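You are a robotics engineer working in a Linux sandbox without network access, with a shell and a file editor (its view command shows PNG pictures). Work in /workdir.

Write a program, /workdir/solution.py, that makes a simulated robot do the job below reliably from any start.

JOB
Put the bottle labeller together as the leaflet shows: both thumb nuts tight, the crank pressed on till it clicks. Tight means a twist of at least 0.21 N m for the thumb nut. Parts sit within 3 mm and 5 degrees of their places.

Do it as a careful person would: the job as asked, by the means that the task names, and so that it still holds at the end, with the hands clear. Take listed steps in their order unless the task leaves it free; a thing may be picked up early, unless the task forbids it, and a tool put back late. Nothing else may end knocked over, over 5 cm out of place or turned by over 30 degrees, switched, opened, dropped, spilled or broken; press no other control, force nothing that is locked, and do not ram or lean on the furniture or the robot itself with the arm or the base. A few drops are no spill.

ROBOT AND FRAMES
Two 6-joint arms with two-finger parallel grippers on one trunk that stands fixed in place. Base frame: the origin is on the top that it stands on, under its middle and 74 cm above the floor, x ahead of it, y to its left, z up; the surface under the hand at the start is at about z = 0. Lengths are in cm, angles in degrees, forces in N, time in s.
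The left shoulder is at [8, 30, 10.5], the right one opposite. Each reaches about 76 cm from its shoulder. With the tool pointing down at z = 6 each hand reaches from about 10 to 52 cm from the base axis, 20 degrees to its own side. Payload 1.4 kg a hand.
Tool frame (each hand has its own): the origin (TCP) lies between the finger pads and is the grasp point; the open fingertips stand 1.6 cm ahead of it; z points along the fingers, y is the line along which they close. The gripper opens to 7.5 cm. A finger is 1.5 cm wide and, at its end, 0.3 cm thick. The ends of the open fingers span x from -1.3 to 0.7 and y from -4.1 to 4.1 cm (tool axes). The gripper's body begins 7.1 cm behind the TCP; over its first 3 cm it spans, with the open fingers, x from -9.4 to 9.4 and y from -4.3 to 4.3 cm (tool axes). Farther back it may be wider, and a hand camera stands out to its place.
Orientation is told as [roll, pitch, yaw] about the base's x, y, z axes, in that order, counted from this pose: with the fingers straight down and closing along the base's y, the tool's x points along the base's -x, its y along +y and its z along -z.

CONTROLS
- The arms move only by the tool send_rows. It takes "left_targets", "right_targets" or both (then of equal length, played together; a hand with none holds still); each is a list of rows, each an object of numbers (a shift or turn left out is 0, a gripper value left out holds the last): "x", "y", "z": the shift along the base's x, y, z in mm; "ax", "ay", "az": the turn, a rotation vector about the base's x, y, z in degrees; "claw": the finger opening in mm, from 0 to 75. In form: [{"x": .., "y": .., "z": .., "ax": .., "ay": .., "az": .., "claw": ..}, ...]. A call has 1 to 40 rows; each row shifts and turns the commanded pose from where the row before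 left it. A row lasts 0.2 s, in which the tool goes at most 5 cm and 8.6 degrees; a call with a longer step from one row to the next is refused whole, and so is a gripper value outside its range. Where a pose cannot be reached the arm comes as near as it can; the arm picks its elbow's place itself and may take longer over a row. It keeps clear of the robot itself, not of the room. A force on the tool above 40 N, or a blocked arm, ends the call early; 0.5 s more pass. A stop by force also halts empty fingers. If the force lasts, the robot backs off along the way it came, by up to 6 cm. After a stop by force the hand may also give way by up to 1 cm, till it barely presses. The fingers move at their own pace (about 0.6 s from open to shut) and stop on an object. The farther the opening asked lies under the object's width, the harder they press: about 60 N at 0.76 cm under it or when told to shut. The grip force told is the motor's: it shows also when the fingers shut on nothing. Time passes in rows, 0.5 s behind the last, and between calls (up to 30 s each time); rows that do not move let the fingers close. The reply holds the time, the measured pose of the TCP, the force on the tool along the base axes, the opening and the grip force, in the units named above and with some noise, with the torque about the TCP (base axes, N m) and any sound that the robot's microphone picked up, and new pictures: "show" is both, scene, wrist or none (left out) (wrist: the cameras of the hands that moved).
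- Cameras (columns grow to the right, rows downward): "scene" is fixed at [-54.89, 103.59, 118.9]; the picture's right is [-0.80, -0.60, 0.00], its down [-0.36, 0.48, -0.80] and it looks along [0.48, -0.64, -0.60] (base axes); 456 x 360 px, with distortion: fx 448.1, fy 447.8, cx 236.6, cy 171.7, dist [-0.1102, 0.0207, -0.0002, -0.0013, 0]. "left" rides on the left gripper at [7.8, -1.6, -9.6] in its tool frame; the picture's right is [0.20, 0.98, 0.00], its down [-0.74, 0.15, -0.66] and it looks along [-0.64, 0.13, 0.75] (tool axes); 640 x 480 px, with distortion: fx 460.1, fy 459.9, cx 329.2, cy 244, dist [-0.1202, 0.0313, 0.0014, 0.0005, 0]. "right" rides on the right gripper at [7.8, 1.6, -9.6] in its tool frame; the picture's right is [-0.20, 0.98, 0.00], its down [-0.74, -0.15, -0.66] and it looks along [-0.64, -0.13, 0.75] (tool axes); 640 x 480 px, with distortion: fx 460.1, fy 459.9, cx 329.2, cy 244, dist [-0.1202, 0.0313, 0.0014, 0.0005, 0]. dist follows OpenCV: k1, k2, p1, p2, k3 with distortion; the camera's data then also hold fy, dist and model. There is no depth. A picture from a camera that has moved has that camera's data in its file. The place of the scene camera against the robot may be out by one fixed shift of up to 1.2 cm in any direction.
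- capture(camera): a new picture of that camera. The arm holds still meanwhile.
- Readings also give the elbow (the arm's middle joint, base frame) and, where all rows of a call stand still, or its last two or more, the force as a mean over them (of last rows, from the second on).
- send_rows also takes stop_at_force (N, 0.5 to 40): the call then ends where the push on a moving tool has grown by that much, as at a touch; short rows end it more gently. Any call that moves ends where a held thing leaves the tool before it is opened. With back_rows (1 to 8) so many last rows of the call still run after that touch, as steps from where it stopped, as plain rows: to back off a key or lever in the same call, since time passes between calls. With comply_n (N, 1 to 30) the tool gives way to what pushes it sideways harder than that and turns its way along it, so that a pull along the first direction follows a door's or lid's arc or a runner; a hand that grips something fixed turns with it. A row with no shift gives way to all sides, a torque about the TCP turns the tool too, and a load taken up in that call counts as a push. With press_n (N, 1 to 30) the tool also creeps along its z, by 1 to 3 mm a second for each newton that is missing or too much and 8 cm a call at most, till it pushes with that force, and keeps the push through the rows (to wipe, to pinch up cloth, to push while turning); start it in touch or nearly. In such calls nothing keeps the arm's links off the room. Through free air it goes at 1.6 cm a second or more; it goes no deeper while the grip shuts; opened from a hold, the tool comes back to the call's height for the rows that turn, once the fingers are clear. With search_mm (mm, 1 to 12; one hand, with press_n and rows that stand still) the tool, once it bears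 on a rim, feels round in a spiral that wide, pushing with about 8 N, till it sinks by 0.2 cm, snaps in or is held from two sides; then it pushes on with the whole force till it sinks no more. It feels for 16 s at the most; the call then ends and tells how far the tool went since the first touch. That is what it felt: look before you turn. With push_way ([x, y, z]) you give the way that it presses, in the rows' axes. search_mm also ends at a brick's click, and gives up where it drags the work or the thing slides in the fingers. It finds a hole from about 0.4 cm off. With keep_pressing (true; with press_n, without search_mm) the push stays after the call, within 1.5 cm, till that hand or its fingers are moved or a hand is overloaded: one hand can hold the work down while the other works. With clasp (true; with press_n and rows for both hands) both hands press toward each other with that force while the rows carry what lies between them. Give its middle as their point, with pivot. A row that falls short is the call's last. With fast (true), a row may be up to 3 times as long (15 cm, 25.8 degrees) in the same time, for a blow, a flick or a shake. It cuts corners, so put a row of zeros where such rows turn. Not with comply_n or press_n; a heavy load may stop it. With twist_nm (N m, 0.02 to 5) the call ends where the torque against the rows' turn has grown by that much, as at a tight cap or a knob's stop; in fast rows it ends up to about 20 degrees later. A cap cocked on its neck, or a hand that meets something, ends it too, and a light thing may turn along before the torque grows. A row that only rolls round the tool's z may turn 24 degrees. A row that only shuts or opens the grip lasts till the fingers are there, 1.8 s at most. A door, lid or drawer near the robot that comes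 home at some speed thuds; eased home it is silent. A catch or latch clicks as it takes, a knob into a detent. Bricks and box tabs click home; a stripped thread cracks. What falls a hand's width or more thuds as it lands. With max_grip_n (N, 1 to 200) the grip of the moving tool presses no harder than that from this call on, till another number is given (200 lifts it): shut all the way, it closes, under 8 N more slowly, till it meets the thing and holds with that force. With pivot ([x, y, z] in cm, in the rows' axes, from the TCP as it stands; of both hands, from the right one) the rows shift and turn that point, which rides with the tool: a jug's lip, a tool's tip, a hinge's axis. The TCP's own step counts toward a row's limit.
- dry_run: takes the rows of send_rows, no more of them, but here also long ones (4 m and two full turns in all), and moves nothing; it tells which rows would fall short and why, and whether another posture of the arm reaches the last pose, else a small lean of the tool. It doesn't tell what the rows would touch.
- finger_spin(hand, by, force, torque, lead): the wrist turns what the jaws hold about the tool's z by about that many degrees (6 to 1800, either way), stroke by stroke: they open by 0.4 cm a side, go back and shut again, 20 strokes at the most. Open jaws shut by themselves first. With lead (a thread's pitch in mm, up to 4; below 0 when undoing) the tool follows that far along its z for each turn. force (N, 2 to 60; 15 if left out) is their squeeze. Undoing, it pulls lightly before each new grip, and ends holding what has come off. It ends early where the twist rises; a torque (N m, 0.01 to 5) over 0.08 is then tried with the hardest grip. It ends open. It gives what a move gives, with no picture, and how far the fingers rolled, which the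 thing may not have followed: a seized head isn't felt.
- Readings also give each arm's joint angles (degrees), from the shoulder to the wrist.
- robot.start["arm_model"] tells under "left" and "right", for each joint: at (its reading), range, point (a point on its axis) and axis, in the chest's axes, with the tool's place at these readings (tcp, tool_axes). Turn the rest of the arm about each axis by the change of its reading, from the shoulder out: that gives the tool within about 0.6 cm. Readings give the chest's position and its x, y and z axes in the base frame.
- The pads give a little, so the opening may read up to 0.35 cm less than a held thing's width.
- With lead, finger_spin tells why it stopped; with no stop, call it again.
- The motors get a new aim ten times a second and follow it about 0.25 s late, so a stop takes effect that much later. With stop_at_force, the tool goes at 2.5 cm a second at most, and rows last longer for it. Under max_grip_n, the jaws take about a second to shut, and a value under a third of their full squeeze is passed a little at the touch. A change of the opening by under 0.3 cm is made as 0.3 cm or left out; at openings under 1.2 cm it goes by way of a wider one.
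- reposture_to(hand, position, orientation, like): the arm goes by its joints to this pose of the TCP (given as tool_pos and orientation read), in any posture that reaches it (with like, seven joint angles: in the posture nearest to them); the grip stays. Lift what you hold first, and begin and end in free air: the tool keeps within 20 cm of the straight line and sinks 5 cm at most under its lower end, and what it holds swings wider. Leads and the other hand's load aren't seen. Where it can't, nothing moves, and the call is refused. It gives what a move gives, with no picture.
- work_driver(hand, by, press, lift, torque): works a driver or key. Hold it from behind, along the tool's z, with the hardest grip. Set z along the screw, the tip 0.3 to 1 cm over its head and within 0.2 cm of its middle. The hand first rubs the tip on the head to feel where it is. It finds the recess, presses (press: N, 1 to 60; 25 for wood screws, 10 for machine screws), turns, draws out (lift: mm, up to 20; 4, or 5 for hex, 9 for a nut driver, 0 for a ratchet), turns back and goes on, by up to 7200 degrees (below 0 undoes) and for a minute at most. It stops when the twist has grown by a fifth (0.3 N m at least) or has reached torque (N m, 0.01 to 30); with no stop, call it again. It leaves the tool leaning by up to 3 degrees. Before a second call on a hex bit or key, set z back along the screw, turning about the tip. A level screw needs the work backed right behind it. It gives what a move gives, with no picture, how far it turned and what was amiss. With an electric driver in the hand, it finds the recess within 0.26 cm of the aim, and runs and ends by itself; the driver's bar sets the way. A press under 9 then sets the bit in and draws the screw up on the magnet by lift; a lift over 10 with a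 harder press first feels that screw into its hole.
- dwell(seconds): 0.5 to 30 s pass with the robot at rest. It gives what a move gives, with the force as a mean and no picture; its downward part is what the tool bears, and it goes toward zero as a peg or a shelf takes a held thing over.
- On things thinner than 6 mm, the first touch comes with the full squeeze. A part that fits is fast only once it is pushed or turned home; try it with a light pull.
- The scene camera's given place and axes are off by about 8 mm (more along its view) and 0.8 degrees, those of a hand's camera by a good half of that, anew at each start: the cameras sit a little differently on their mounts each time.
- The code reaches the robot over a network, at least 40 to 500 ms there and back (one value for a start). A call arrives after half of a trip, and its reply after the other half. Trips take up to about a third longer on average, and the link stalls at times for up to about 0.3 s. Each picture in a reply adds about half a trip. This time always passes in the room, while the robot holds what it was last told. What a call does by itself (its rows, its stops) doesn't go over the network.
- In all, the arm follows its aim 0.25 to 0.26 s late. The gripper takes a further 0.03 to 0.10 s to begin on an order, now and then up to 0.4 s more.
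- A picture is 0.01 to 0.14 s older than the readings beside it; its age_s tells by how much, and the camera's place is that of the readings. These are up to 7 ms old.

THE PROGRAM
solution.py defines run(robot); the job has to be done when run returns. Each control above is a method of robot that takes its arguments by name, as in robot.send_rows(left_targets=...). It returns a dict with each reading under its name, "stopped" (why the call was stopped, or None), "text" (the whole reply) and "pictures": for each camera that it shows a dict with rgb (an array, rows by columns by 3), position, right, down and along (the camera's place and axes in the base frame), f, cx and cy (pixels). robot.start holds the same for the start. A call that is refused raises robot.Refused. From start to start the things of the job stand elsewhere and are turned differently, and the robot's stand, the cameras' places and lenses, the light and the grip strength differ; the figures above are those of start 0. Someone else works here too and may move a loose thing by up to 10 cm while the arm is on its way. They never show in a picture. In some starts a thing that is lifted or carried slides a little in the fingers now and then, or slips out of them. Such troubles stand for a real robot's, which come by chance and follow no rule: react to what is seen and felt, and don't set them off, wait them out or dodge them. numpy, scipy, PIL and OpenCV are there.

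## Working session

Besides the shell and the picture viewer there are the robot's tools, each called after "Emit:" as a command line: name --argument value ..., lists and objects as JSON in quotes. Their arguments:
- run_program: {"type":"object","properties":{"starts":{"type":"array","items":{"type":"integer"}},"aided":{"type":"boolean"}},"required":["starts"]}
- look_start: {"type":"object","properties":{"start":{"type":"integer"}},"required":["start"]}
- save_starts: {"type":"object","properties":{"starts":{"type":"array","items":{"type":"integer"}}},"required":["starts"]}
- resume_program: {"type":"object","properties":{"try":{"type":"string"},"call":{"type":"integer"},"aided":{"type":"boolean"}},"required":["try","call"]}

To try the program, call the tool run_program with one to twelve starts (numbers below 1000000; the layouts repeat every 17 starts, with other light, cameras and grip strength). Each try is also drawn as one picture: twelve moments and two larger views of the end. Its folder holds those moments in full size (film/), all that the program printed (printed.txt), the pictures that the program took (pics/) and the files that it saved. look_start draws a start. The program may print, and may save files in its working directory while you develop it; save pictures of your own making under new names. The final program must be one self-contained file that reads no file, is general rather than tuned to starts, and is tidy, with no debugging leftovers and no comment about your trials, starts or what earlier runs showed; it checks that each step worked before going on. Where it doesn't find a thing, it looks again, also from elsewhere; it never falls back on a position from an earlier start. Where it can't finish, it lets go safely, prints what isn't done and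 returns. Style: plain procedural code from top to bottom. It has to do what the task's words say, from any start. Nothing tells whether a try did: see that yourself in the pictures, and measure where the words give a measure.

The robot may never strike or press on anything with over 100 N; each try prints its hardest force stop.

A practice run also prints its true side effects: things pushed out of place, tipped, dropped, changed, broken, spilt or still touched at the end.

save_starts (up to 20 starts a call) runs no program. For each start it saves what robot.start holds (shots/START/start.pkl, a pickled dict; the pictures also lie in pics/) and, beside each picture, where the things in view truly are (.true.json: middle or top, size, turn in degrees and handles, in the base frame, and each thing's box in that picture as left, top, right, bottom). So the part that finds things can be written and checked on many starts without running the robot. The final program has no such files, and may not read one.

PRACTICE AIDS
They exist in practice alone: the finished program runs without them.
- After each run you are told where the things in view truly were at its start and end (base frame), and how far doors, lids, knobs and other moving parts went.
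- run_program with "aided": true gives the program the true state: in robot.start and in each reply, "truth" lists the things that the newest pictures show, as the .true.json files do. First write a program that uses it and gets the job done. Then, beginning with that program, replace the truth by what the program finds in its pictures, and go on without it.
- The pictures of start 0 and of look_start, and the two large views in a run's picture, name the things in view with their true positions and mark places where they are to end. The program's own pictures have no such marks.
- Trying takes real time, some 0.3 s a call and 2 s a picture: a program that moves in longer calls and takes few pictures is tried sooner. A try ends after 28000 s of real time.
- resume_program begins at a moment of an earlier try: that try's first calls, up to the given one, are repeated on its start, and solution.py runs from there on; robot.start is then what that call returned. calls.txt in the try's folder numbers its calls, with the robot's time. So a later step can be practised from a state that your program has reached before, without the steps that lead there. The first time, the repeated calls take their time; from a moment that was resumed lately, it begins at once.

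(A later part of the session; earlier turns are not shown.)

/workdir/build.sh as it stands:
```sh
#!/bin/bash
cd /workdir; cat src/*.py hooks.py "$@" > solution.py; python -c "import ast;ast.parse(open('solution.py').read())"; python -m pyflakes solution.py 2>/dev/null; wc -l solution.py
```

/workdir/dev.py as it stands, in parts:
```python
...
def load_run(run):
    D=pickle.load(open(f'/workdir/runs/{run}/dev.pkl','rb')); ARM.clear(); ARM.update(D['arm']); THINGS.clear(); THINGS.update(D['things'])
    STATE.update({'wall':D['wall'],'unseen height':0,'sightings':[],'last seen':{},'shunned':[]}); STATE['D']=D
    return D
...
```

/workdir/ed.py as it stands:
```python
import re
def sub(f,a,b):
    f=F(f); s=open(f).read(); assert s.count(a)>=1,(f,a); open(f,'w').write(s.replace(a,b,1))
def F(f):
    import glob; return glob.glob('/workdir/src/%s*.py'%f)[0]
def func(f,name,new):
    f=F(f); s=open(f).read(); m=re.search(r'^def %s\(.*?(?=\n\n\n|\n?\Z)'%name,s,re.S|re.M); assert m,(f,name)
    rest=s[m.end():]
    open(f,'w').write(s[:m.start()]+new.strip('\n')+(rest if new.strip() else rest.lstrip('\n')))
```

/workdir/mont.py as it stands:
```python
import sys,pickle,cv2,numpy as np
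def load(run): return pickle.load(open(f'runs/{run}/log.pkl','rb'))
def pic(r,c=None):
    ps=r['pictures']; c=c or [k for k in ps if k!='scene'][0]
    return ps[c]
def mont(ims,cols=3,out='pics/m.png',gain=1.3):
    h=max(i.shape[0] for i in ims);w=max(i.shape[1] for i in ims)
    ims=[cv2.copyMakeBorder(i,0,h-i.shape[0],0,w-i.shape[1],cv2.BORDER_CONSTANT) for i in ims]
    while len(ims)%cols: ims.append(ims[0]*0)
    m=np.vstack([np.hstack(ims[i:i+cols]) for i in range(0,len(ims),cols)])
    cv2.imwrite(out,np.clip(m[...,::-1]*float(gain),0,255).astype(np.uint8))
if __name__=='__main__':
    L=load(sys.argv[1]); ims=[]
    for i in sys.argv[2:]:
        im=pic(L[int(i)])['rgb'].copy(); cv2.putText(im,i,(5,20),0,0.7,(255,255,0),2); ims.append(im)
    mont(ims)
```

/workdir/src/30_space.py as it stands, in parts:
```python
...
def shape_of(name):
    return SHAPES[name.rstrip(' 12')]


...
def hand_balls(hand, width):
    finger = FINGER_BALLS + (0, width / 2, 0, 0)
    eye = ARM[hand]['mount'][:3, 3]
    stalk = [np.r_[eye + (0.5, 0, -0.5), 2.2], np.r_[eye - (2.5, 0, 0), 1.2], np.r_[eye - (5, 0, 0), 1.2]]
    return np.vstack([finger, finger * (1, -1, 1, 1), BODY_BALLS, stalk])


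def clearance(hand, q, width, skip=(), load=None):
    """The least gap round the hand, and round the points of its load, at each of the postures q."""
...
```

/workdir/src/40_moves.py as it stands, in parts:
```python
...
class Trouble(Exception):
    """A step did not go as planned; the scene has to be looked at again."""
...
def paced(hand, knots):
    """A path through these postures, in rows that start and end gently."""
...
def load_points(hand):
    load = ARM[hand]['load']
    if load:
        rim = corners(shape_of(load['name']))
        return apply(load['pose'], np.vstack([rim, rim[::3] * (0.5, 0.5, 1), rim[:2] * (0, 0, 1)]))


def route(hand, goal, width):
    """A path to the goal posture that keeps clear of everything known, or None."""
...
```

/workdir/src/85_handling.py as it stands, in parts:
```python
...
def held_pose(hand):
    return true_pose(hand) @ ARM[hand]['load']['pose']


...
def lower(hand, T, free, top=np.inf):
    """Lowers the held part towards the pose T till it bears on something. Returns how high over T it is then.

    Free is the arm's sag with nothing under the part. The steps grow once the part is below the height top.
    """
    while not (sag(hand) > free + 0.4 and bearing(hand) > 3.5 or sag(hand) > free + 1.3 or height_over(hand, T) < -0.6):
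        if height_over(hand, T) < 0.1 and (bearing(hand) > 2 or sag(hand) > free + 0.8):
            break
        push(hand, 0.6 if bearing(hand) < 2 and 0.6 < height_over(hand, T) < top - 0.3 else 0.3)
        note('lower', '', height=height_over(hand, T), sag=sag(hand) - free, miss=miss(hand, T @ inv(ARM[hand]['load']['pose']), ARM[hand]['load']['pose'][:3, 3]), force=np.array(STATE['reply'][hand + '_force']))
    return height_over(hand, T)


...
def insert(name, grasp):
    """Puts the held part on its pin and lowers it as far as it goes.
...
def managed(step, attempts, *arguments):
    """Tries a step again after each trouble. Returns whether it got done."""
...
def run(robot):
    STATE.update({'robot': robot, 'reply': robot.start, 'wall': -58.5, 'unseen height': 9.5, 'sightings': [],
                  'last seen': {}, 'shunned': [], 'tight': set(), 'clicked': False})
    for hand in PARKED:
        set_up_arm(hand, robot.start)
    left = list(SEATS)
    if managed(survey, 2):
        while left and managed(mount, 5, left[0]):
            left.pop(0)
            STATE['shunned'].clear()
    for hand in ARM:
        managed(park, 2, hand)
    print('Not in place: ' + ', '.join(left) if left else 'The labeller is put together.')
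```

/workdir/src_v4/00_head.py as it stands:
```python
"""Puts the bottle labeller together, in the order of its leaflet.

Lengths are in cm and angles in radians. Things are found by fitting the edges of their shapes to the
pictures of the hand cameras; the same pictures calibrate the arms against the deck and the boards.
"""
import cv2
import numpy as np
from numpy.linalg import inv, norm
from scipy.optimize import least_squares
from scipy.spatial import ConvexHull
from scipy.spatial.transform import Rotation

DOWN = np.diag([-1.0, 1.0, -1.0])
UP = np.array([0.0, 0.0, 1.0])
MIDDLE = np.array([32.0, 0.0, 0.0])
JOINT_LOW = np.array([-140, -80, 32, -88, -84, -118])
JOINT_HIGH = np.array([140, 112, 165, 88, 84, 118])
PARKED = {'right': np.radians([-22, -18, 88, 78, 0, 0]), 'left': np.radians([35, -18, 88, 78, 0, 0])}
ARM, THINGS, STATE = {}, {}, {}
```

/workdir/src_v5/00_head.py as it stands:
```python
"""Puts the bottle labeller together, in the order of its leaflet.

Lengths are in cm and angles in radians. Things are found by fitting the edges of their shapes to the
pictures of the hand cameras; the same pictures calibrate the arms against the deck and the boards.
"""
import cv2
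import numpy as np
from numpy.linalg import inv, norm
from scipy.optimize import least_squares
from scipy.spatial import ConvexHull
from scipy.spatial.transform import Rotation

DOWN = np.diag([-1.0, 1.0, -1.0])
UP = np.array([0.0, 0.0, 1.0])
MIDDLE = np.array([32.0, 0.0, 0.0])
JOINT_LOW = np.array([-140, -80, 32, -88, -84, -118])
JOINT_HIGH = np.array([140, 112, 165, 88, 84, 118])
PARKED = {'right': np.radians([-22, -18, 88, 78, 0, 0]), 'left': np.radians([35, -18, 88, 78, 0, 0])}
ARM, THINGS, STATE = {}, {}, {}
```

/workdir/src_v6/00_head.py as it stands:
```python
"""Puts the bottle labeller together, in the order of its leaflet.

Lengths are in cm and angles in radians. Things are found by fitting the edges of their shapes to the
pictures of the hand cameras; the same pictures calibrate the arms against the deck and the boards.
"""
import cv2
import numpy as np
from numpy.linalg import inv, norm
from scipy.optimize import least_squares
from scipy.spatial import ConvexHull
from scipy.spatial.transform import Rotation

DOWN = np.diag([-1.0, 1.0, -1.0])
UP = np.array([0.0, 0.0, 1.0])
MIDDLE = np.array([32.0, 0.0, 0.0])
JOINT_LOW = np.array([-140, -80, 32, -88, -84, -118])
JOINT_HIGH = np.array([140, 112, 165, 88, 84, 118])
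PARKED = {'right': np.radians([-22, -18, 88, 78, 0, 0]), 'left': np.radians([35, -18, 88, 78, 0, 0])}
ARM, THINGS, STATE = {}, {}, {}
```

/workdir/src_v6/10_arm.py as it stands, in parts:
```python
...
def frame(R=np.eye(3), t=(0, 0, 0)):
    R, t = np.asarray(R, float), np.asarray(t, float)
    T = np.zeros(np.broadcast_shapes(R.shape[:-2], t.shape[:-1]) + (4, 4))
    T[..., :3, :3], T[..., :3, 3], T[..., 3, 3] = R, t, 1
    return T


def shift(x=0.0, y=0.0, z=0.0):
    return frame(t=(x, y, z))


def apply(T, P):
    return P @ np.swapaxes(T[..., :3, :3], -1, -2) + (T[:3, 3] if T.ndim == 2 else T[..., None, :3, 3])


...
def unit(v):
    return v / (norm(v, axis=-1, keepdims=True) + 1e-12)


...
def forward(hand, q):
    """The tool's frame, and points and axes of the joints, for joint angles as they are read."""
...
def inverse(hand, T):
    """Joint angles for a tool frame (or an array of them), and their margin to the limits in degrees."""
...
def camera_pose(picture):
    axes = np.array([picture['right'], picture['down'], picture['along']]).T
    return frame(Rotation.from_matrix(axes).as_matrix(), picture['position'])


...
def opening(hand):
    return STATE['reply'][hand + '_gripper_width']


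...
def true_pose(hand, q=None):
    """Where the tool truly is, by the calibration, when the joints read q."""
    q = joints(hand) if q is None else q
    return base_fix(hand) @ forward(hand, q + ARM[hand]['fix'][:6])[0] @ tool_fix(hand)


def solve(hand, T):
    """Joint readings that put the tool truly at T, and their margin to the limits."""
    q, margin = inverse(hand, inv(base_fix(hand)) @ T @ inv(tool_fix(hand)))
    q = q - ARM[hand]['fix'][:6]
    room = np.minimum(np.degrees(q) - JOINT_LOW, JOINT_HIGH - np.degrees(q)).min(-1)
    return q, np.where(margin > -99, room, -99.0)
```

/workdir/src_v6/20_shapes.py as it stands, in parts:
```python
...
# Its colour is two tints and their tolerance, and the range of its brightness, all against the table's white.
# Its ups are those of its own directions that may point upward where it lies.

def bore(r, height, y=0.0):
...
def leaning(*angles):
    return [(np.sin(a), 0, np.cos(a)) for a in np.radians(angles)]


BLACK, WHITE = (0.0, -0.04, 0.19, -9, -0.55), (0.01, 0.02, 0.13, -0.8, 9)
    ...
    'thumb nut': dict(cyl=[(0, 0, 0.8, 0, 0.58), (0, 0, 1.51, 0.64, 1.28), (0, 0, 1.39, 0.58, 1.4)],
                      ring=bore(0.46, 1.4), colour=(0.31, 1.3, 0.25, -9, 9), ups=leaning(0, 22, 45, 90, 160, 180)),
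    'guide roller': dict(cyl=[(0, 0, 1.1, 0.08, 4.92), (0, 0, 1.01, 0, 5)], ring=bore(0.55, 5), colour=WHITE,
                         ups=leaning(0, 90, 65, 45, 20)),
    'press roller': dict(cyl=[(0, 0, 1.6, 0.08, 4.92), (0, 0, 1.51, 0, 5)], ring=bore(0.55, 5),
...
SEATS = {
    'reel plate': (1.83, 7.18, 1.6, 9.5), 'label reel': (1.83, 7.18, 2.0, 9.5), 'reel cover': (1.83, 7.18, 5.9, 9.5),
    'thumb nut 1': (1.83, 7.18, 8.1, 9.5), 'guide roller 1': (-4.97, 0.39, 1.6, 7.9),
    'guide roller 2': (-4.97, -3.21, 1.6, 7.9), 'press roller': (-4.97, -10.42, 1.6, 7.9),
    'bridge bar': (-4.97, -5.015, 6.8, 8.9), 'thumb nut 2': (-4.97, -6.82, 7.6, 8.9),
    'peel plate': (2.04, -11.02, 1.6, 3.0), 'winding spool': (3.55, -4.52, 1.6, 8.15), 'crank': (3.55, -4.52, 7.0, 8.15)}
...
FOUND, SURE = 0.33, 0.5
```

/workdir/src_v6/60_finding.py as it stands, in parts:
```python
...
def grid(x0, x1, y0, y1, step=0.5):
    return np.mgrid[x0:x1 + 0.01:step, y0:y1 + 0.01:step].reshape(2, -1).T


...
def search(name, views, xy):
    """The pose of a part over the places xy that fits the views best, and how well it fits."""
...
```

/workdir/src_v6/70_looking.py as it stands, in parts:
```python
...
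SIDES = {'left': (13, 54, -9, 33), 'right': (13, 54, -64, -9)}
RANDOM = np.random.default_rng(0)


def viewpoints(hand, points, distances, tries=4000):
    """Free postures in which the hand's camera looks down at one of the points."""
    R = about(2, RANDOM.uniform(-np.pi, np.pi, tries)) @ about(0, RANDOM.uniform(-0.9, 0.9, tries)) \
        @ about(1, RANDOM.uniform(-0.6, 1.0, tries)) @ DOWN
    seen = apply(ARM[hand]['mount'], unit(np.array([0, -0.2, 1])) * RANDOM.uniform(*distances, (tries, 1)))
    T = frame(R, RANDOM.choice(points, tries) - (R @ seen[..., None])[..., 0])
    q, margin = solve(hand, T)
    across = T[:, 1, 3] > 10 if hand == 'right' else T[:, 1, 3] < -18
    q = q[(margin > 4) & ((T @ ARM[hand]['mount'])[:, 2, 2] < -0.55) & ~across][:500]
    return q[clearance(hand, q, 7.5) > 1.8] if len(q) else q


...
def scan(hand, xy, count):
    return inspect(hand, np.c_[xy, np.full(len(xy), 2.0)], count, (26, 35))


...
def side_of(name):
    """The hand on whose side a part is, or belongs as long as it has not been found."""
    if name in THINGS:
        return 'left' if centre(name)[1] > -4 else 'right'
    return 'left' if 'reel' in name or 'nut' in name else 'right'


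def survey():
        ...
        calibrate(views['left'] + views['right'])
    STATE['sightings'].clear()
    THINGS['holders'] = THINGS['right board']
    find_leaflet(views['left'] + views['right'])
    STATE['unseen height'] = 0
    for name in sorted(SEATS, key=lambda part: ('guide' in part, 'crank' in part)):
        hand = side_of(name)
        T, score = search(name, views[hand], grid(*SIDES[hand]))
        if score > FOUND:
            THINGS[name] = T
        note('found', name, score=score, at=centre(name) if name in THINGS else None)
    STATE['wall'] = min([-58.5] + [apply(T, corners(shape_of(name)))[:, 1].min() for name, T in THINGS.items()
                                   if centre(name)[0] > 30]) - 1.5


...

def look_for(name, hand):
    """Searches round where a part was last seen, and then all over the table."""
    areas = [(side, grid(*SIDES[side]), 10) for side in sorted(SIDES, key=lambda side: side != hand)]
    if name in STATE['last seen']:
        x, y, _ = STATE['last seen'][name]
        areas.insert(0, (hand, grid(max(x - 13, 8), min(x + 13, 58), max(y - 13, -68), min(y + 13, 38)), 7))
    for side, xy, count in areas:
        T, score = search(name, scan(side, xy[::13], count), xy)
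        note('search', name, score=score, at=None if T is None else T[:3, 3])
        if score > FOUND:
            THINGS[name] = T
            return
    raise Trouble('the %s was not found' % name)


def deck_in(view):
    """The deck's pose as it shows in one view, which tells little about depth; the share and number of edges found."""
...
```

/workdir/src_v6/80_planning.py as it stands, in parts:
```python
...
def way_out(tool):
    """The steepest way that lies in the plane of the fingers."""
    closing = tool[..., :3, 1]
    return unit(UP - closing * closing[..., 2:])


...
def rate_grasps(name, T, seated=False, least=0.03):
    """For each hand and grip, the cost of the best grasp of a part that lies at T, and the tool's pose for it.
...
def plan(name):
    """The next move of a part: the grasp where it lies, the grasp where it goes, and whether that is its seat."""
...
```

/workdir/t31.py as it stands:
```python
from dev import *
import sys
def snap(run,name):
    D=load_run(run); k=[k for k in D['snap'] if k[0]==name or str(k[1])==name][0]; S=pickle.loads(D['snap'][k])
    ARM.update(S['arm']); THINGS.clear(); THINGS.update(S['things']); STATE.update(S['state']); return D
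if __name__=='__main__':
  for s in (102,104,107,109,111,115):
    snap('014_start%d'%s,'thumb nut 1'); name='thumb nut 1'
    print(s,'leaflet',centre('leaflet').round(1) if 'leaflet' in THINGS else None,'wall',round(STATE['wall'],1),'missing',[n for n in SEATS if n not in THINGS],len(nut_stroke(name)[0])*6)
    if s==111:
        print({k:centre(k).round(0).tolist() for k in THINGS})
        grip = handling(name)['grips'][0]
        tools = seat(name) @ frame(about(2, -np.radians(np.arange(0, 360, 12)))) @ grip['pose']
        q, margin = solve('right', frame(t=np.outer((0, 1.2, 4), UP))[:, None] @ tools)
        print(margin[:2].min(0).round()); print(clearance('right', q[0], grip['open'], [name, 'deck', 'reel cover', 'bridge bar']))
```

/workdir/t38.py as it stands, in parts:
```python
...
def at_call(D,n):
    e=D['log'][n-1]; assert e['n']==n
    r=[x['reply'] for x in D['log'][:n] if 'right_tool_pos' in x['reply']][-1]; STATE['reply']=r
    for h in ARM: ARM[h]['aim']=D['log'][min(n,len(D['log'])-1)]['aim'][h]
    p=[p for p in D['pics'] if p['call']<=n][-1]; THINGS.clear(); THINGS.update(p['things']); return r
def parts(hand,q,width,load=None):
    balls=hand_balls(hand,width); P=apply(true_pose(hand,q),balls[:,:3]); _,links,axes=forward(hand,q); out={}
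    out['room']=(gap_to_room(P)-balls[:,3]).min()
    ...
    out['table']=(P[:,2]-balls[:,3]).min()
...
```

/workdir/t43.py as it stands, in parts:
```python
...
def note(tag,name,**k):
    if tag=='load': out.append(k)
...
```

```bash
cd /workdir && cat > t54.py <<'EOF'
from t38 import *
import time
def case(run,name,call,held):
    D=load_run(run); k=max([k for k in D['snap'] if k[0]==name and k[1]<=call],key=lambda k:k[1]); S=pickle.loads(D['snap'][k])
    ARM.update(S['arm']); STATE.update(S['state']); at_call(D,call)
    p=[p for p in D['pics'] if p['call']<=call and any(n==name for n,_ in p.get('items',[]))][-1]
    THINGS[name]=[T for n,T in p['items'] if n==name][0]
    s,t,f=plan(name); hand=s['hand']; print(run,name,call,'plan',hand,f,s['cost'],t['cost'])
    if held:
        g=s['grip']; ARM[hand]['load']=dict(name=name,grip=g,pose=inv(g['pose'])); del THINGS[name]
        goal=solve(hand,shift(z=2.5)@t['tool'])[0]
    else: goal=solve(hand,shift(*3.5*way_out(s['tool']))@s['tool'])[0]
    w=opening(hand); start=ARM[hand]['aim']; print(' start',np.degrees(start).round(),'goal',np.degrees(goal).round(),'ends',clearance(hand,np.array([start,goal]),w,load=load_points(hand)))
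    t0=time.time(); path=route(hand,goal,w); print(' route',None if path is None else (len(path),clearance(hand,path,w,load=load_points(hand)).round(1)),time.time()-t0)
    return hand,start,goal,w
if __name__=='__main__':
  for c in (('guide roller 2',475,1),('guide roller 2',632,1),('crank',1177,0),('crank',1190,0)):
    hand,start,goal,w=case('017_start317',*c)
    for knots in ([start,start+np.radians([0,-13,0,0,0,0]),goal+np.radians([0,-13,0,0,0,0]),goal],):
        path=paced(hand,knots); print(clearance(hand,path,w,load=load_points(hand)).round(1))
        i=clearance(hand,path,w,load=load_points(hand)).argmin(); print(i,parts(hand,path[i],w))
EOF
python t54.py
```

```text
017_start317 guide roller 2 475 plan right False 1.6333780351946496 0.6463301494787256
 start [-37.  16. 110.   9. -15. -44.] goal [ 37. -33. 147.  55. -37. -86.] ends [1.95 2.15]
 route (39, array([2.4, 2.9, 3.4, 4. , 4.6, 4.9, 5.1, 5.1, 3.9, 3.2, 3.1, 3.5, 4. , 4.4, 5.3, 5.6, 4.9, 4.3, 3.7, 2.9, 2.5, 2.3, 2.4, 2.2, 2.5, 2.5, 2.4, 2.4, 2.4, 2.3, 2.3, 2.2, 2.2, 2.2, 2.1, 2.1, 2.4, 2.2,
       2.1])) 0.6408281326293945
[2.2 2.5 2.9 3.  3.1 3.3 3.5 3.9 5.3 6.8 8.3 9.8 8.9 7.4 6.3 5.6 5.3 5.1 5.  5.3 6.2 4.4 2.8 2.1 1.9 2.8 2.5 1.2 0.5 0.5 2.  3.2 2.9 2.6 2.3 2.  1.7 1.8 2.1 2.3 2.2 2.1]
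28 {'deck': 0.8, 'guide roller 1': 1.9}
017_start317 guide roller 2 632 plan right False 1.1792912394774187 0.3690172848531256
 start [-36.  15. 110.  11. -12. -45.] goal [ 57. -14. 133.  42.  -7. -37.] ends [1.65 2.5 ]
 route (41, array([2. , 2.4, 2.8, 3.2, 3.7, 4.1, 4.5, 4.2, 3.5, 2.9, 2.3, 1.9, 1.9, 2.4, 2.2, 3. , 4. , 5.1, 4.2, 3.3, 2.8, 3.2, 4. , 2.8, 2.5, 2.7, 3.3, 4.2, 4.9, 4.6, 4.2, 3.9, 3.6, 3.7, 4.2, 4.6, 4.9, 5. ,
       4.1, 3.3, 2.5])) 0.14040803909301758
[2.  2.4 2.9 3.  3.2 3.3 3.5 3.9 5.2 6.6 8.1 9.6 9.4 8.1 7.  6.2 5.6 5.3 4.5 4.5 5.1 5.8 5.7 4.4 3.3 2.9 3.2 3.1 1.4 0.7 0.5 1.4 2.3 3.1 4.2 5.4 5.2 5.  4.8 4.9 5.  4.1 3.2 2.5]
30 {'deck': 2.8, 'label reel': 3.1, 'reel cover': 2.4, 'thumb nut 1': 1.7}
017_start317 crank 1177 plan right True 1.7949120536695014 0.9990398777149946
 start [-21.  21.  91.  45.  -9. -81.] goal [-9. 49. 52. 78. 37. 86.] ends [2.24 0.37]
 route None 0.9845490455627441
[ 3.1  4.   5.   6.5  6.6  6.7  6.8  7.   7.6  8.2  8.9  9.7 10.5 11.5 11.6 11.4 11.2 11.7 11.5 11.3 12.7 12.8 12.9 13.  12.6 12.1 11.6 11.2 10.8 10.3 10.   9.6  9.3  8.6  7.5  6.5  5.5  4.6  3.6
  2.8  2.   1.1  0.1 -0.9 -1.8 -2.1 -1.4 -0.7 -0.1  0.4]
45 {'leaflet': -2.1, 'motors things': 3.1}
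017_start317 crank 1190 plan right True 1.969769507568402 0.9990398777149946
 start [-17.  36.  69.  58.  12.  15.] goal [-9. 48. 54. 76. 38. 86.] ends [2.3  0.39]
 route None 0.7025079727172852
[ 3.2  4.2  5.3  8.8 10.2 10.9 11.1 11.2 11.4 11.  10.6 10.2  9.5  8.5  7.4  6.4  5.4  4.4  3.5  2.6  1.7  0.7 -0.5 -1.5 -2.3 -1.5 -0.7 -0.1  0.4]
24 {'leaflet': -2.3, 'motors things': 3.1}
```

```bash
cd /workdir && cat > /tmp/e1.py <<'EOF'
from ed import *
func('40','route','''
def postures_near(hand, q, count=24):
    """Postures round about q, most of them higher: the tool shifted as it is, or the arm lifted and drawn in."""
    shifts = unit(UP + RANDOM.normal(0, 0.7, (count, 3))) * RANDOM.uniform(3, 12, (count, 1))
    shifted, margin = solve(hand, frame(t=shifts) @ true_pose(hand, q))
    drawn = q + RANDOM.uniform(0, 20, (count, 1)) * LIFT + RANDOM.uniform(0, 30, (count, 1)) * PULL
    near = np.vstack([shifted[margin > -99], drawn + RANDOM.normal(0, 0.1, (count, 6))])
    return RANDOM.permutation(np.clip(near, np.radians(JOINT_LOW + 2), np.radians(JOINT_HIGH - 2)))


def route(hand, goal, width):
    """A path to the goal posture that keeps clear of everything known, or None."""
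    start, load = ARM[hand]['aim'], load_points(hand)
    ends = np.array([start, goal])
    end_gaps, end_places = clearance(hand, ends, width, load=load), forward(hand, ends)[0][:, :3, 3]

    def is_free(*knots):
        path = paced(hand, knots)
        away = norm(forward(hand, path)[0][:, None, :3, 3] - end_places, axis=2)
        needed = np.minimum(wanted, (end_gaps + 0.15 * away).min(1) - 0.2)
        return (clearance(hand, path, width, load=load) >= needed).all()

    for wanted in (1.8, 1.2, 0.6):
        for a, b in sorted(product((0, 6, 13, 24), repeat=2), key=sum):
            if is_free(start, start + a * LIFT, goal + b * LIFT, goal):
                return paced(hand, [start, start + a * LIFT, goal + b * LIFT, goal])
        exits = [[q for q in postures_near(hand, end) if is_free(end, q)][:10] for end in ends]
        pairs = sorted(product(*exits), key=lambda pair: norm(np.diff([start, *pair, goal], axis=0), axis=1).sum())
        for detour in (False, True):
            for a, b in pairs:
                knots = [a, postures_near(hand, (a + b) / 2, 1)[0], b] if detour else [a, b]
                if is_free(*knots):
                    return paced(hand, [start, *knots, goal])
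''')
sub('00','import cv2\n','from itertools import product\n\nimport cv2\n')
sub('00','ARM, THINGS, STATE = {}, {}, {}\n','''LIFT, PULL = np.radians([0, -1, 0, 0, 0, 0]), np.radians([0, -1, 1.3, -0.3, 0, 0])
RANDOM = np.random.default_rng(0)
ARM, THINGS, STATE = {}, {}, {}


''')
sub('70','RANDOM = np.random.default_rng(0)\n','')
EOF
python /tmp/e1.py && ./build.sh && python t54.py | grep -E "plan|route|start" | cut -c1-300; head -30 src/00_head.py | tail -14; head -3 src/10_arm.py; tail -3 src/10_arm.py | cat -A | tail -3
```

```text
1995 solution.py
017_start317 guide roller 2 475 plan right False 1.6333780351946496 0.6463301494787256
 start [-37.  16. 110.   9. -15. -44.] goal [ 37. -33. 147.  55. -37. -86.] ends [1.95 2.15]
 route (50, array([2.1, 2.3, 2.6, 2.6, 2.6, 2.6, 2.7, 2.8, 3. , 3.2, 3.4, 4. , 5.4, 6.8, 8.3, 9.2, 9. , 8.8, 8.6, 8.4, 8.2, 7.7, 7.5, 7.6, 7.3, 7. , 5.7, 4.9, 4.4, 4.4, 3.4, 2.5, 2.5, 3.4, 3.5, 4.3, 4.5, 4.2,
017_start317 guide roller 2 632 plan right False 1.1792912394774187 0.3690172848531256
 start [-36.  15. 110.  11. -12. -45.] goal [ 57. -14. 133.  42.  -7. -37.] ends [1.65 2.5 ]
 route (41, array([2. , 2.4, 2.8, 3.2, 3.7, 4.1, 4.5, 4.2, 3.5, 2.9, 2.3, 1.9, 1.9, 2.4, 2.2, 3. , 4. , 5.1, 4.2, 3.3, 2.8, 3.2, 4. , 2.8, 2.5, 2.7, 3.3, 4.2, 4.9, 4.6, 4.2, 3.9, 3.6, 3.7, 4.2, 4.6, 4.9, 5. ,
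017_start317 crank 1177 plan right True 1.7949120536695014 0.9990398777149946
 start [-21.  21.  91.  45.  -9. -81.] goal [-9. 49. 52. 78. 37. 86.] ends [2.24 0.37]
 route (45, array([3. , 3.9, 4.9, 7.1, 7.4, 7.7, 8. , 8.5, 9. , 8.8, 8.6, 6.1, 5.9, 5.7, 5.5, 5.3, 5.1, 4.9, 4.7, 4.4, 4.2, 3.9, 3.6, 3.3, 3. , 2.7, 2.4, 2.1, 1.9, 1.7, 1.6, 1.6, 1.7, 2. , 2.3, 2.6, 2.6, 2.7,
017_start317 crank 1190 plan right True 1.969769507568402 0.9990398777149946
 start [-17.  36.  69.  58.  12.  15.] goal [-9. 48. 54. 76. 38. 86.] ends [2.3  0.39]
 route (26, array([3.2, 4.2, 5.2, 8.8, 8.8, 8.5, 8.3, 8.2, 8.2, 8.1, 8. , 8. , 7. , 5.6, 4.3, 3.1, 2.4, 2.2, 2.4, 3. , 2.1, 1.4, 0.8, 0.5, 0.4, 0.4])) 0.6055600643157959
from scipy.spatial import ConvexHull
from scipy.spatial.transform import Rotation

DOWN = np.diag([-1.0, 1.0, -1.0])
UP = np.array([0.0, 0.0, 1.0])
MIDDLE = np.array([32.0, 0.0, 0.0])
JOINT_LOW = np.array([-140, -80, 32, -88, -84, -118])
JOINT_HIGH = np.array([140, 112, 165, 88, 84, 118])
PARKED = {'right': np.radians([-22, -18, 88, 78, 0, 0]), 'left': np.radians([35, -18, 88, 78, 0, 0])}
LIFT, PULL = np.radians([0, -1, 0, 0, 0, 0]), np.radians([0, -1, 1.3, -0.3, 0, 0])
RANDOM = np.random.default_rng(0)
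ARM, THINGS, STATE = {}, {}, {}


# ---------------------------------------------------------------- arms

def turn(v):
    q = q - ARM[hand]['fix'][:6]$
    room = np.minimum(np.degrees(q) - JOINT_LOW, JOINT_HIGH - np.degrees(q)).min(-1)$
    return q, np.where(margin > -99, room, -99.0)$
```

```bash
cd /workdir && cat > t55.py <<'EOF'
from t31 import *
import time
rng=np.random.default_rng(1); T=[];fail=0;G=[];L=[]
for s in (307,308,311,312,314,317):
    D=snap('017_start%d'%s,'reel plate')
    for h in ARM: STATE['reply']={'left_gripper_width':7.5,'right_gripper_width':7.5}
    ends={'left':[],'right':[]}
    for name in SEATS:
        if name not in THINGS: continue
        for rated in (rate_grasps(name,THINGS[name]),):
            ok=[g for g in rated if np.isfinite(g['cost'])]
            for i in rng.permutation(len(ok))[:3]:
                g=ok[i]; ends[g['hand']].append(solve(g['hand'],shift(*3.5*way_out(g['tool']))@g['tool'])[0])
    for h in ARM:
        E=ends[h]
        for _ in range(12):
            a,b=rng.choice(len(E),2,replace=False); ARM[h]['aim']=E[a]; t0=time.time(); p=route(h,E[b],4.0); T.append(time.time()-t0)
            if p is None: fail+=1; print('fail',s,h,np.degrees(E[a]).round(),np.degrees(E[b]).round(),clearance(h,np.array([E[a],E[b]]),4.0))
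            else: L.append(len(p))
print(len(T),fail,np.percentile(T,[50,90,100]),np.percentile(L,[50,90,100]))
EOF
python t55.py
```

```text
144 0 [0.01 0.1  1.22] [28. 57. 84.]
```

```bash
cd /workdir && cat > t56.py <<'EOF'
import glob,re,numpy as np,pickle,collections
R=collections.defaultdict(list)
for f in sorted(glob.glob('runs/01[47]_*/log.txt')):
    cur=None;final=False;mx=0;last=None
    for l in open(f):
        w=l.split()
        if len(w)<3: continue
        if w[2]=='plan': cur=re.search(r'plan (.*?) hand',l).group(1); final='final=True' in l; mx=0; last=None; call=w[0]
        if w[2]=='lower' and cur and final:
            m=np.array(re.search(r'miss=\[(.*?)\]',l).group(1).split(),float); last=np.hypot(*m[:2]); mx=max(mx,last)
        if w[2] in('check','trouble') and cur and final and last is not None:
            b=float(re.search(r'beside=(\S+)',l).group(1)) if w[2]=='check' else -1
            R[cur.rstrip(' 12')].append((round(mx,1),round(last,1),b,f[5:17],call)); cur=None
for k,v in R.items():
    ok=[x for x in v if 0<=x[2]<0.5]; print(k,len(ok),'max',sorted(x[0] for x in ok)[-6:],'last',sorted(x[1] for x in ok)[-4:]); print('    bad',[x for x in v if not 0<=x[2]<0.5])
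EOF
python t56.py; cat > t57.py <<'EOF'
from dev import *
Z=[]
for s in (307,308,311,312,314,317):
    D=load_run('017_start%d'%s)
    for i,p in enumerate(D['pics']):
        if p['load'] is None and p['width']>7.2 and i>27:
            h=p['hand']; q=inverse(h,camera_pose(p['picture'])@inv(ARM[h]['told']))[0]; b=hand_balls(h,7.5); P=apply(true_pose(h,q),b[:,:3]); Z.append((P[:,2]-b[:,3]).min())
print(len(Z),np.percentile(Z,[0,5,10,25,50,75,90]))
EOF
python t57.py
```

```text
reel plate 16 max [np.float64(2.0), np.float64(2.0), np.float64(2.1), np.float64(2.5), np.float64(2.7), np.float64(3.0)] last [np.float64(1.8), np.float64(2.0), np.float64(2.0), np.float64(2.7)]
    bad [(np.float64(1.2), np.float64(1.1), 18.57, '014_start102', '86')]
label reel 16 max [np.float64(2.3), np.float64(2.4), np.float64(2.4), np.float64(2.6), np.float64(3.0), np.float64(3.1)] last [np.float64(2.1), np.float64(2.6), np.float64(3.0), np.float64(3.1)]
    bad []
reel cover 15 max [np.float64(1.6), np.float64(1.9), np.float64(1.9), np.float64(2.0), np.float64(2.2), np.float64(3.0)] last [np.float64(1.7), np.float64(1.9), np.float64(1.9), np.float64(2.7)]
    bad []
thumb nut 25 max [np.float64(1.7), np.float64(1.7), np.float64(1.7), np.float64(2.0), np.float64(2.2), np.float64(3.6)] last [np.float64(1.6), np.float64(1.7), np.float64(1.7), np.float64(2.2)]
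    bad [(np.float64(1.8), np.float64(1.8), -1, '017_start307', '757')]
guide roller 25 max [np.float64(1.7), np.float64(1.8), np.float64(1.9), np.float64(2.3), np.float64(2.8), np.float64(3.4)] last [np.float64(1.8), np.float64(2.2), np.float64(2.8), np.float64(3.1)]
    bad [(np.float64(5.6), np.float64(5.6), 0.7, '014_start107', '536'), (np.float64(7.5), np.float64(6.6), -1, '014_start107', '588'), (np.float64(6.6), np.float64(6.6), -1, '014_start107', '825'), (np.float64(2.5), np.float64(0.1), -1, '014_start107', '1083'), (np.float64(6.1), np.float64(6.1), -1, '014_start107', '1430'), (np.float64(3.5), np.float64(3.2), -1, '014_start107', '1661'), (np.float64(5.5), np.float64(5.3), -1, '014_start109', '483'), (np.float64(11.8), np.float64(11.8), 2.23, '017_start309', '438'), (np.float64(11.2), np.float64(8.2), 1.9, '017_start316', '541')]
press roller 11 max [np.float64(1.9), np.float64(2.0), np.float64(2.3), np.float64(2.4), np.float64(2.4), np.float64(2.4)] last [np.float64(1.9), np.float64(2.1), np.float64(2.3), np.float64(2.4)]
    bad [(np.float64(1.0), np.float64(0.8), 14.21, '017_start314', '537')]
bridge bar 11 max [np.float64(1.4), np.float64(1.4), np.float64(1.5), np.float64(1.8), np.float64(2.0), np.float64(3.0)] last [np.float64(0.9), np.float64(0.9), np.float64(1.6), np.float64(2.9)]
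    bad []
peel plate 10 max [np.float64(1.0), np.float64(1.1), np.float64(1.3), np.float64(1.7), np.float64(2.7), np.float64(3.5)] last [np.float64(1.0), np.float64(1.7), np.float64(2.4), np.float64(3.5)]
    bad []
winding spool 10 max [np.float64(2.0), np.float64(2.1), np.float64(2.2), np.float64(2.5), np.float64(3.0), np.float64(4.0)] last [np.float64(2.2), np.float64(2.5), np.float64(3.0), np.float64(4.0)]
    bad []
crank 10 max [np.float64(1.5), np.float64(1.6), np.float64(1.8), np.float64(2.1), np.float64(2.4), np.float64(3.3)] last [np.float64(1.8), np.float64(2.1), np.float64(2.4), np.float64(3.3)]
    bad []
639 [ 1.38  2.79  3.29  4.29  6.14  9.68 12.02]
```

```bash
cd /workdir && cat > /tmp/e1.py <<'EOF'
from ed import *
sub('20',"ups=leaning(0, 22, 45, 90, 160, 180)","ups=leaning(0, 180, 22, 45, 90, 160)")
sub('20',"""colour=WHITE,
                         ups=""","""colour=WHITE,
                         least=0.47, ups=""")
sub('20',"# Its ups are those of its own directions that may point upward where it lies.\n","# Its ups are those of its own directions that may point upward where it lies, the likeliest first.\n# A shape that is easily mistaken has a least score of its own at which it counts as found.\n")
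sub('70',"q = q[(margin > 4) & ((T @ ARM[hand]['mount'])[:, 2, 2] < -0.55) & ~across][:500]",
"""high = T[:, 2, 3] > 0.3 * distances[0]
    q = q[(margin > 4) & ((T @ ARM[hand]['mount'])[:, 2, 2] < -0.55) & high & ~across][:500]""")
sub('70',"""        if score > FOUND:
            THINGS[name] = T
        note('found'""","""        if score > shape_of(name).get('least', FOUND):
            THINGS[name] = T
        if score < SURE:
            STATE['doubtful'].append(name)
        note('found'""")
func('70','look_for','''
def look_for(name, hand):
    """Searches round where a part was last seen, and then all over the table."""
    areas = [(side, grid(*SIDES[side]), 10) for side in sorted(SIDES, key=lambda side: side != hand)]
    if name in STATE['last seen']:
        x, y, _ = STATE['last seen'][name]
        areas.insert(0, (hand, grid(max(x - 13, 8), min(x + 13, 58), max(y - 13, -68), min(y + 13, 38)), 7))
    T, score = None, 0.0
    for side, xy, count in areas:
        if score < SURE:
            T, score = max((T, score), search(name, scan(side, xy[::13], count), xy), key=lambda found: found[1])
            note('search', name, score=score, at=None if T is None else T[:3, 3])
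    if score < shape_of(name).get('least', FOUND):
        raise Trouble('the %s was not found' % name)
    THINGS[name] = T
''')
sub('85',"'last seen': {}, 'shunned': [],","'doubtful': [], 'last seen': {}, 'shunned': [],")
sub('85',"""    if managed(survey, 2):
""","""    if managed(survey, 2):
        for name in STATE['doubtful']:
            managed(locate, 1, name, side_of(name))
""")
sub('85',"""        note('lower', '', height""","""        if top < np.inf and norm((held_pose(hand) - T)[:2, 3]) > 0.55:
            raise Trouble('the %s slides down beside its place' % ARM[hand]['load']['name'])
        note('lower', '', height""")
EOF
python /tmp/e1.py && ./build.sh && grep -h " found " runs/017_*/log.txt | awk '{for(i=1;i<=NF;i++) if($i ~ /^score=/){s=substr($i,7); if(s<0.56) print}}' | cut -c1-100
```

```text
2004 solution.py
  57    136 found guide roller 2 score=0.52 at=[53.94 -17.98 2.66]
  57    142 found crank score=0.54 at=[35.58 -52.36 1.90]
  57    136 found crank score=0.38 at=[35.12 -32.45 2.05]
```

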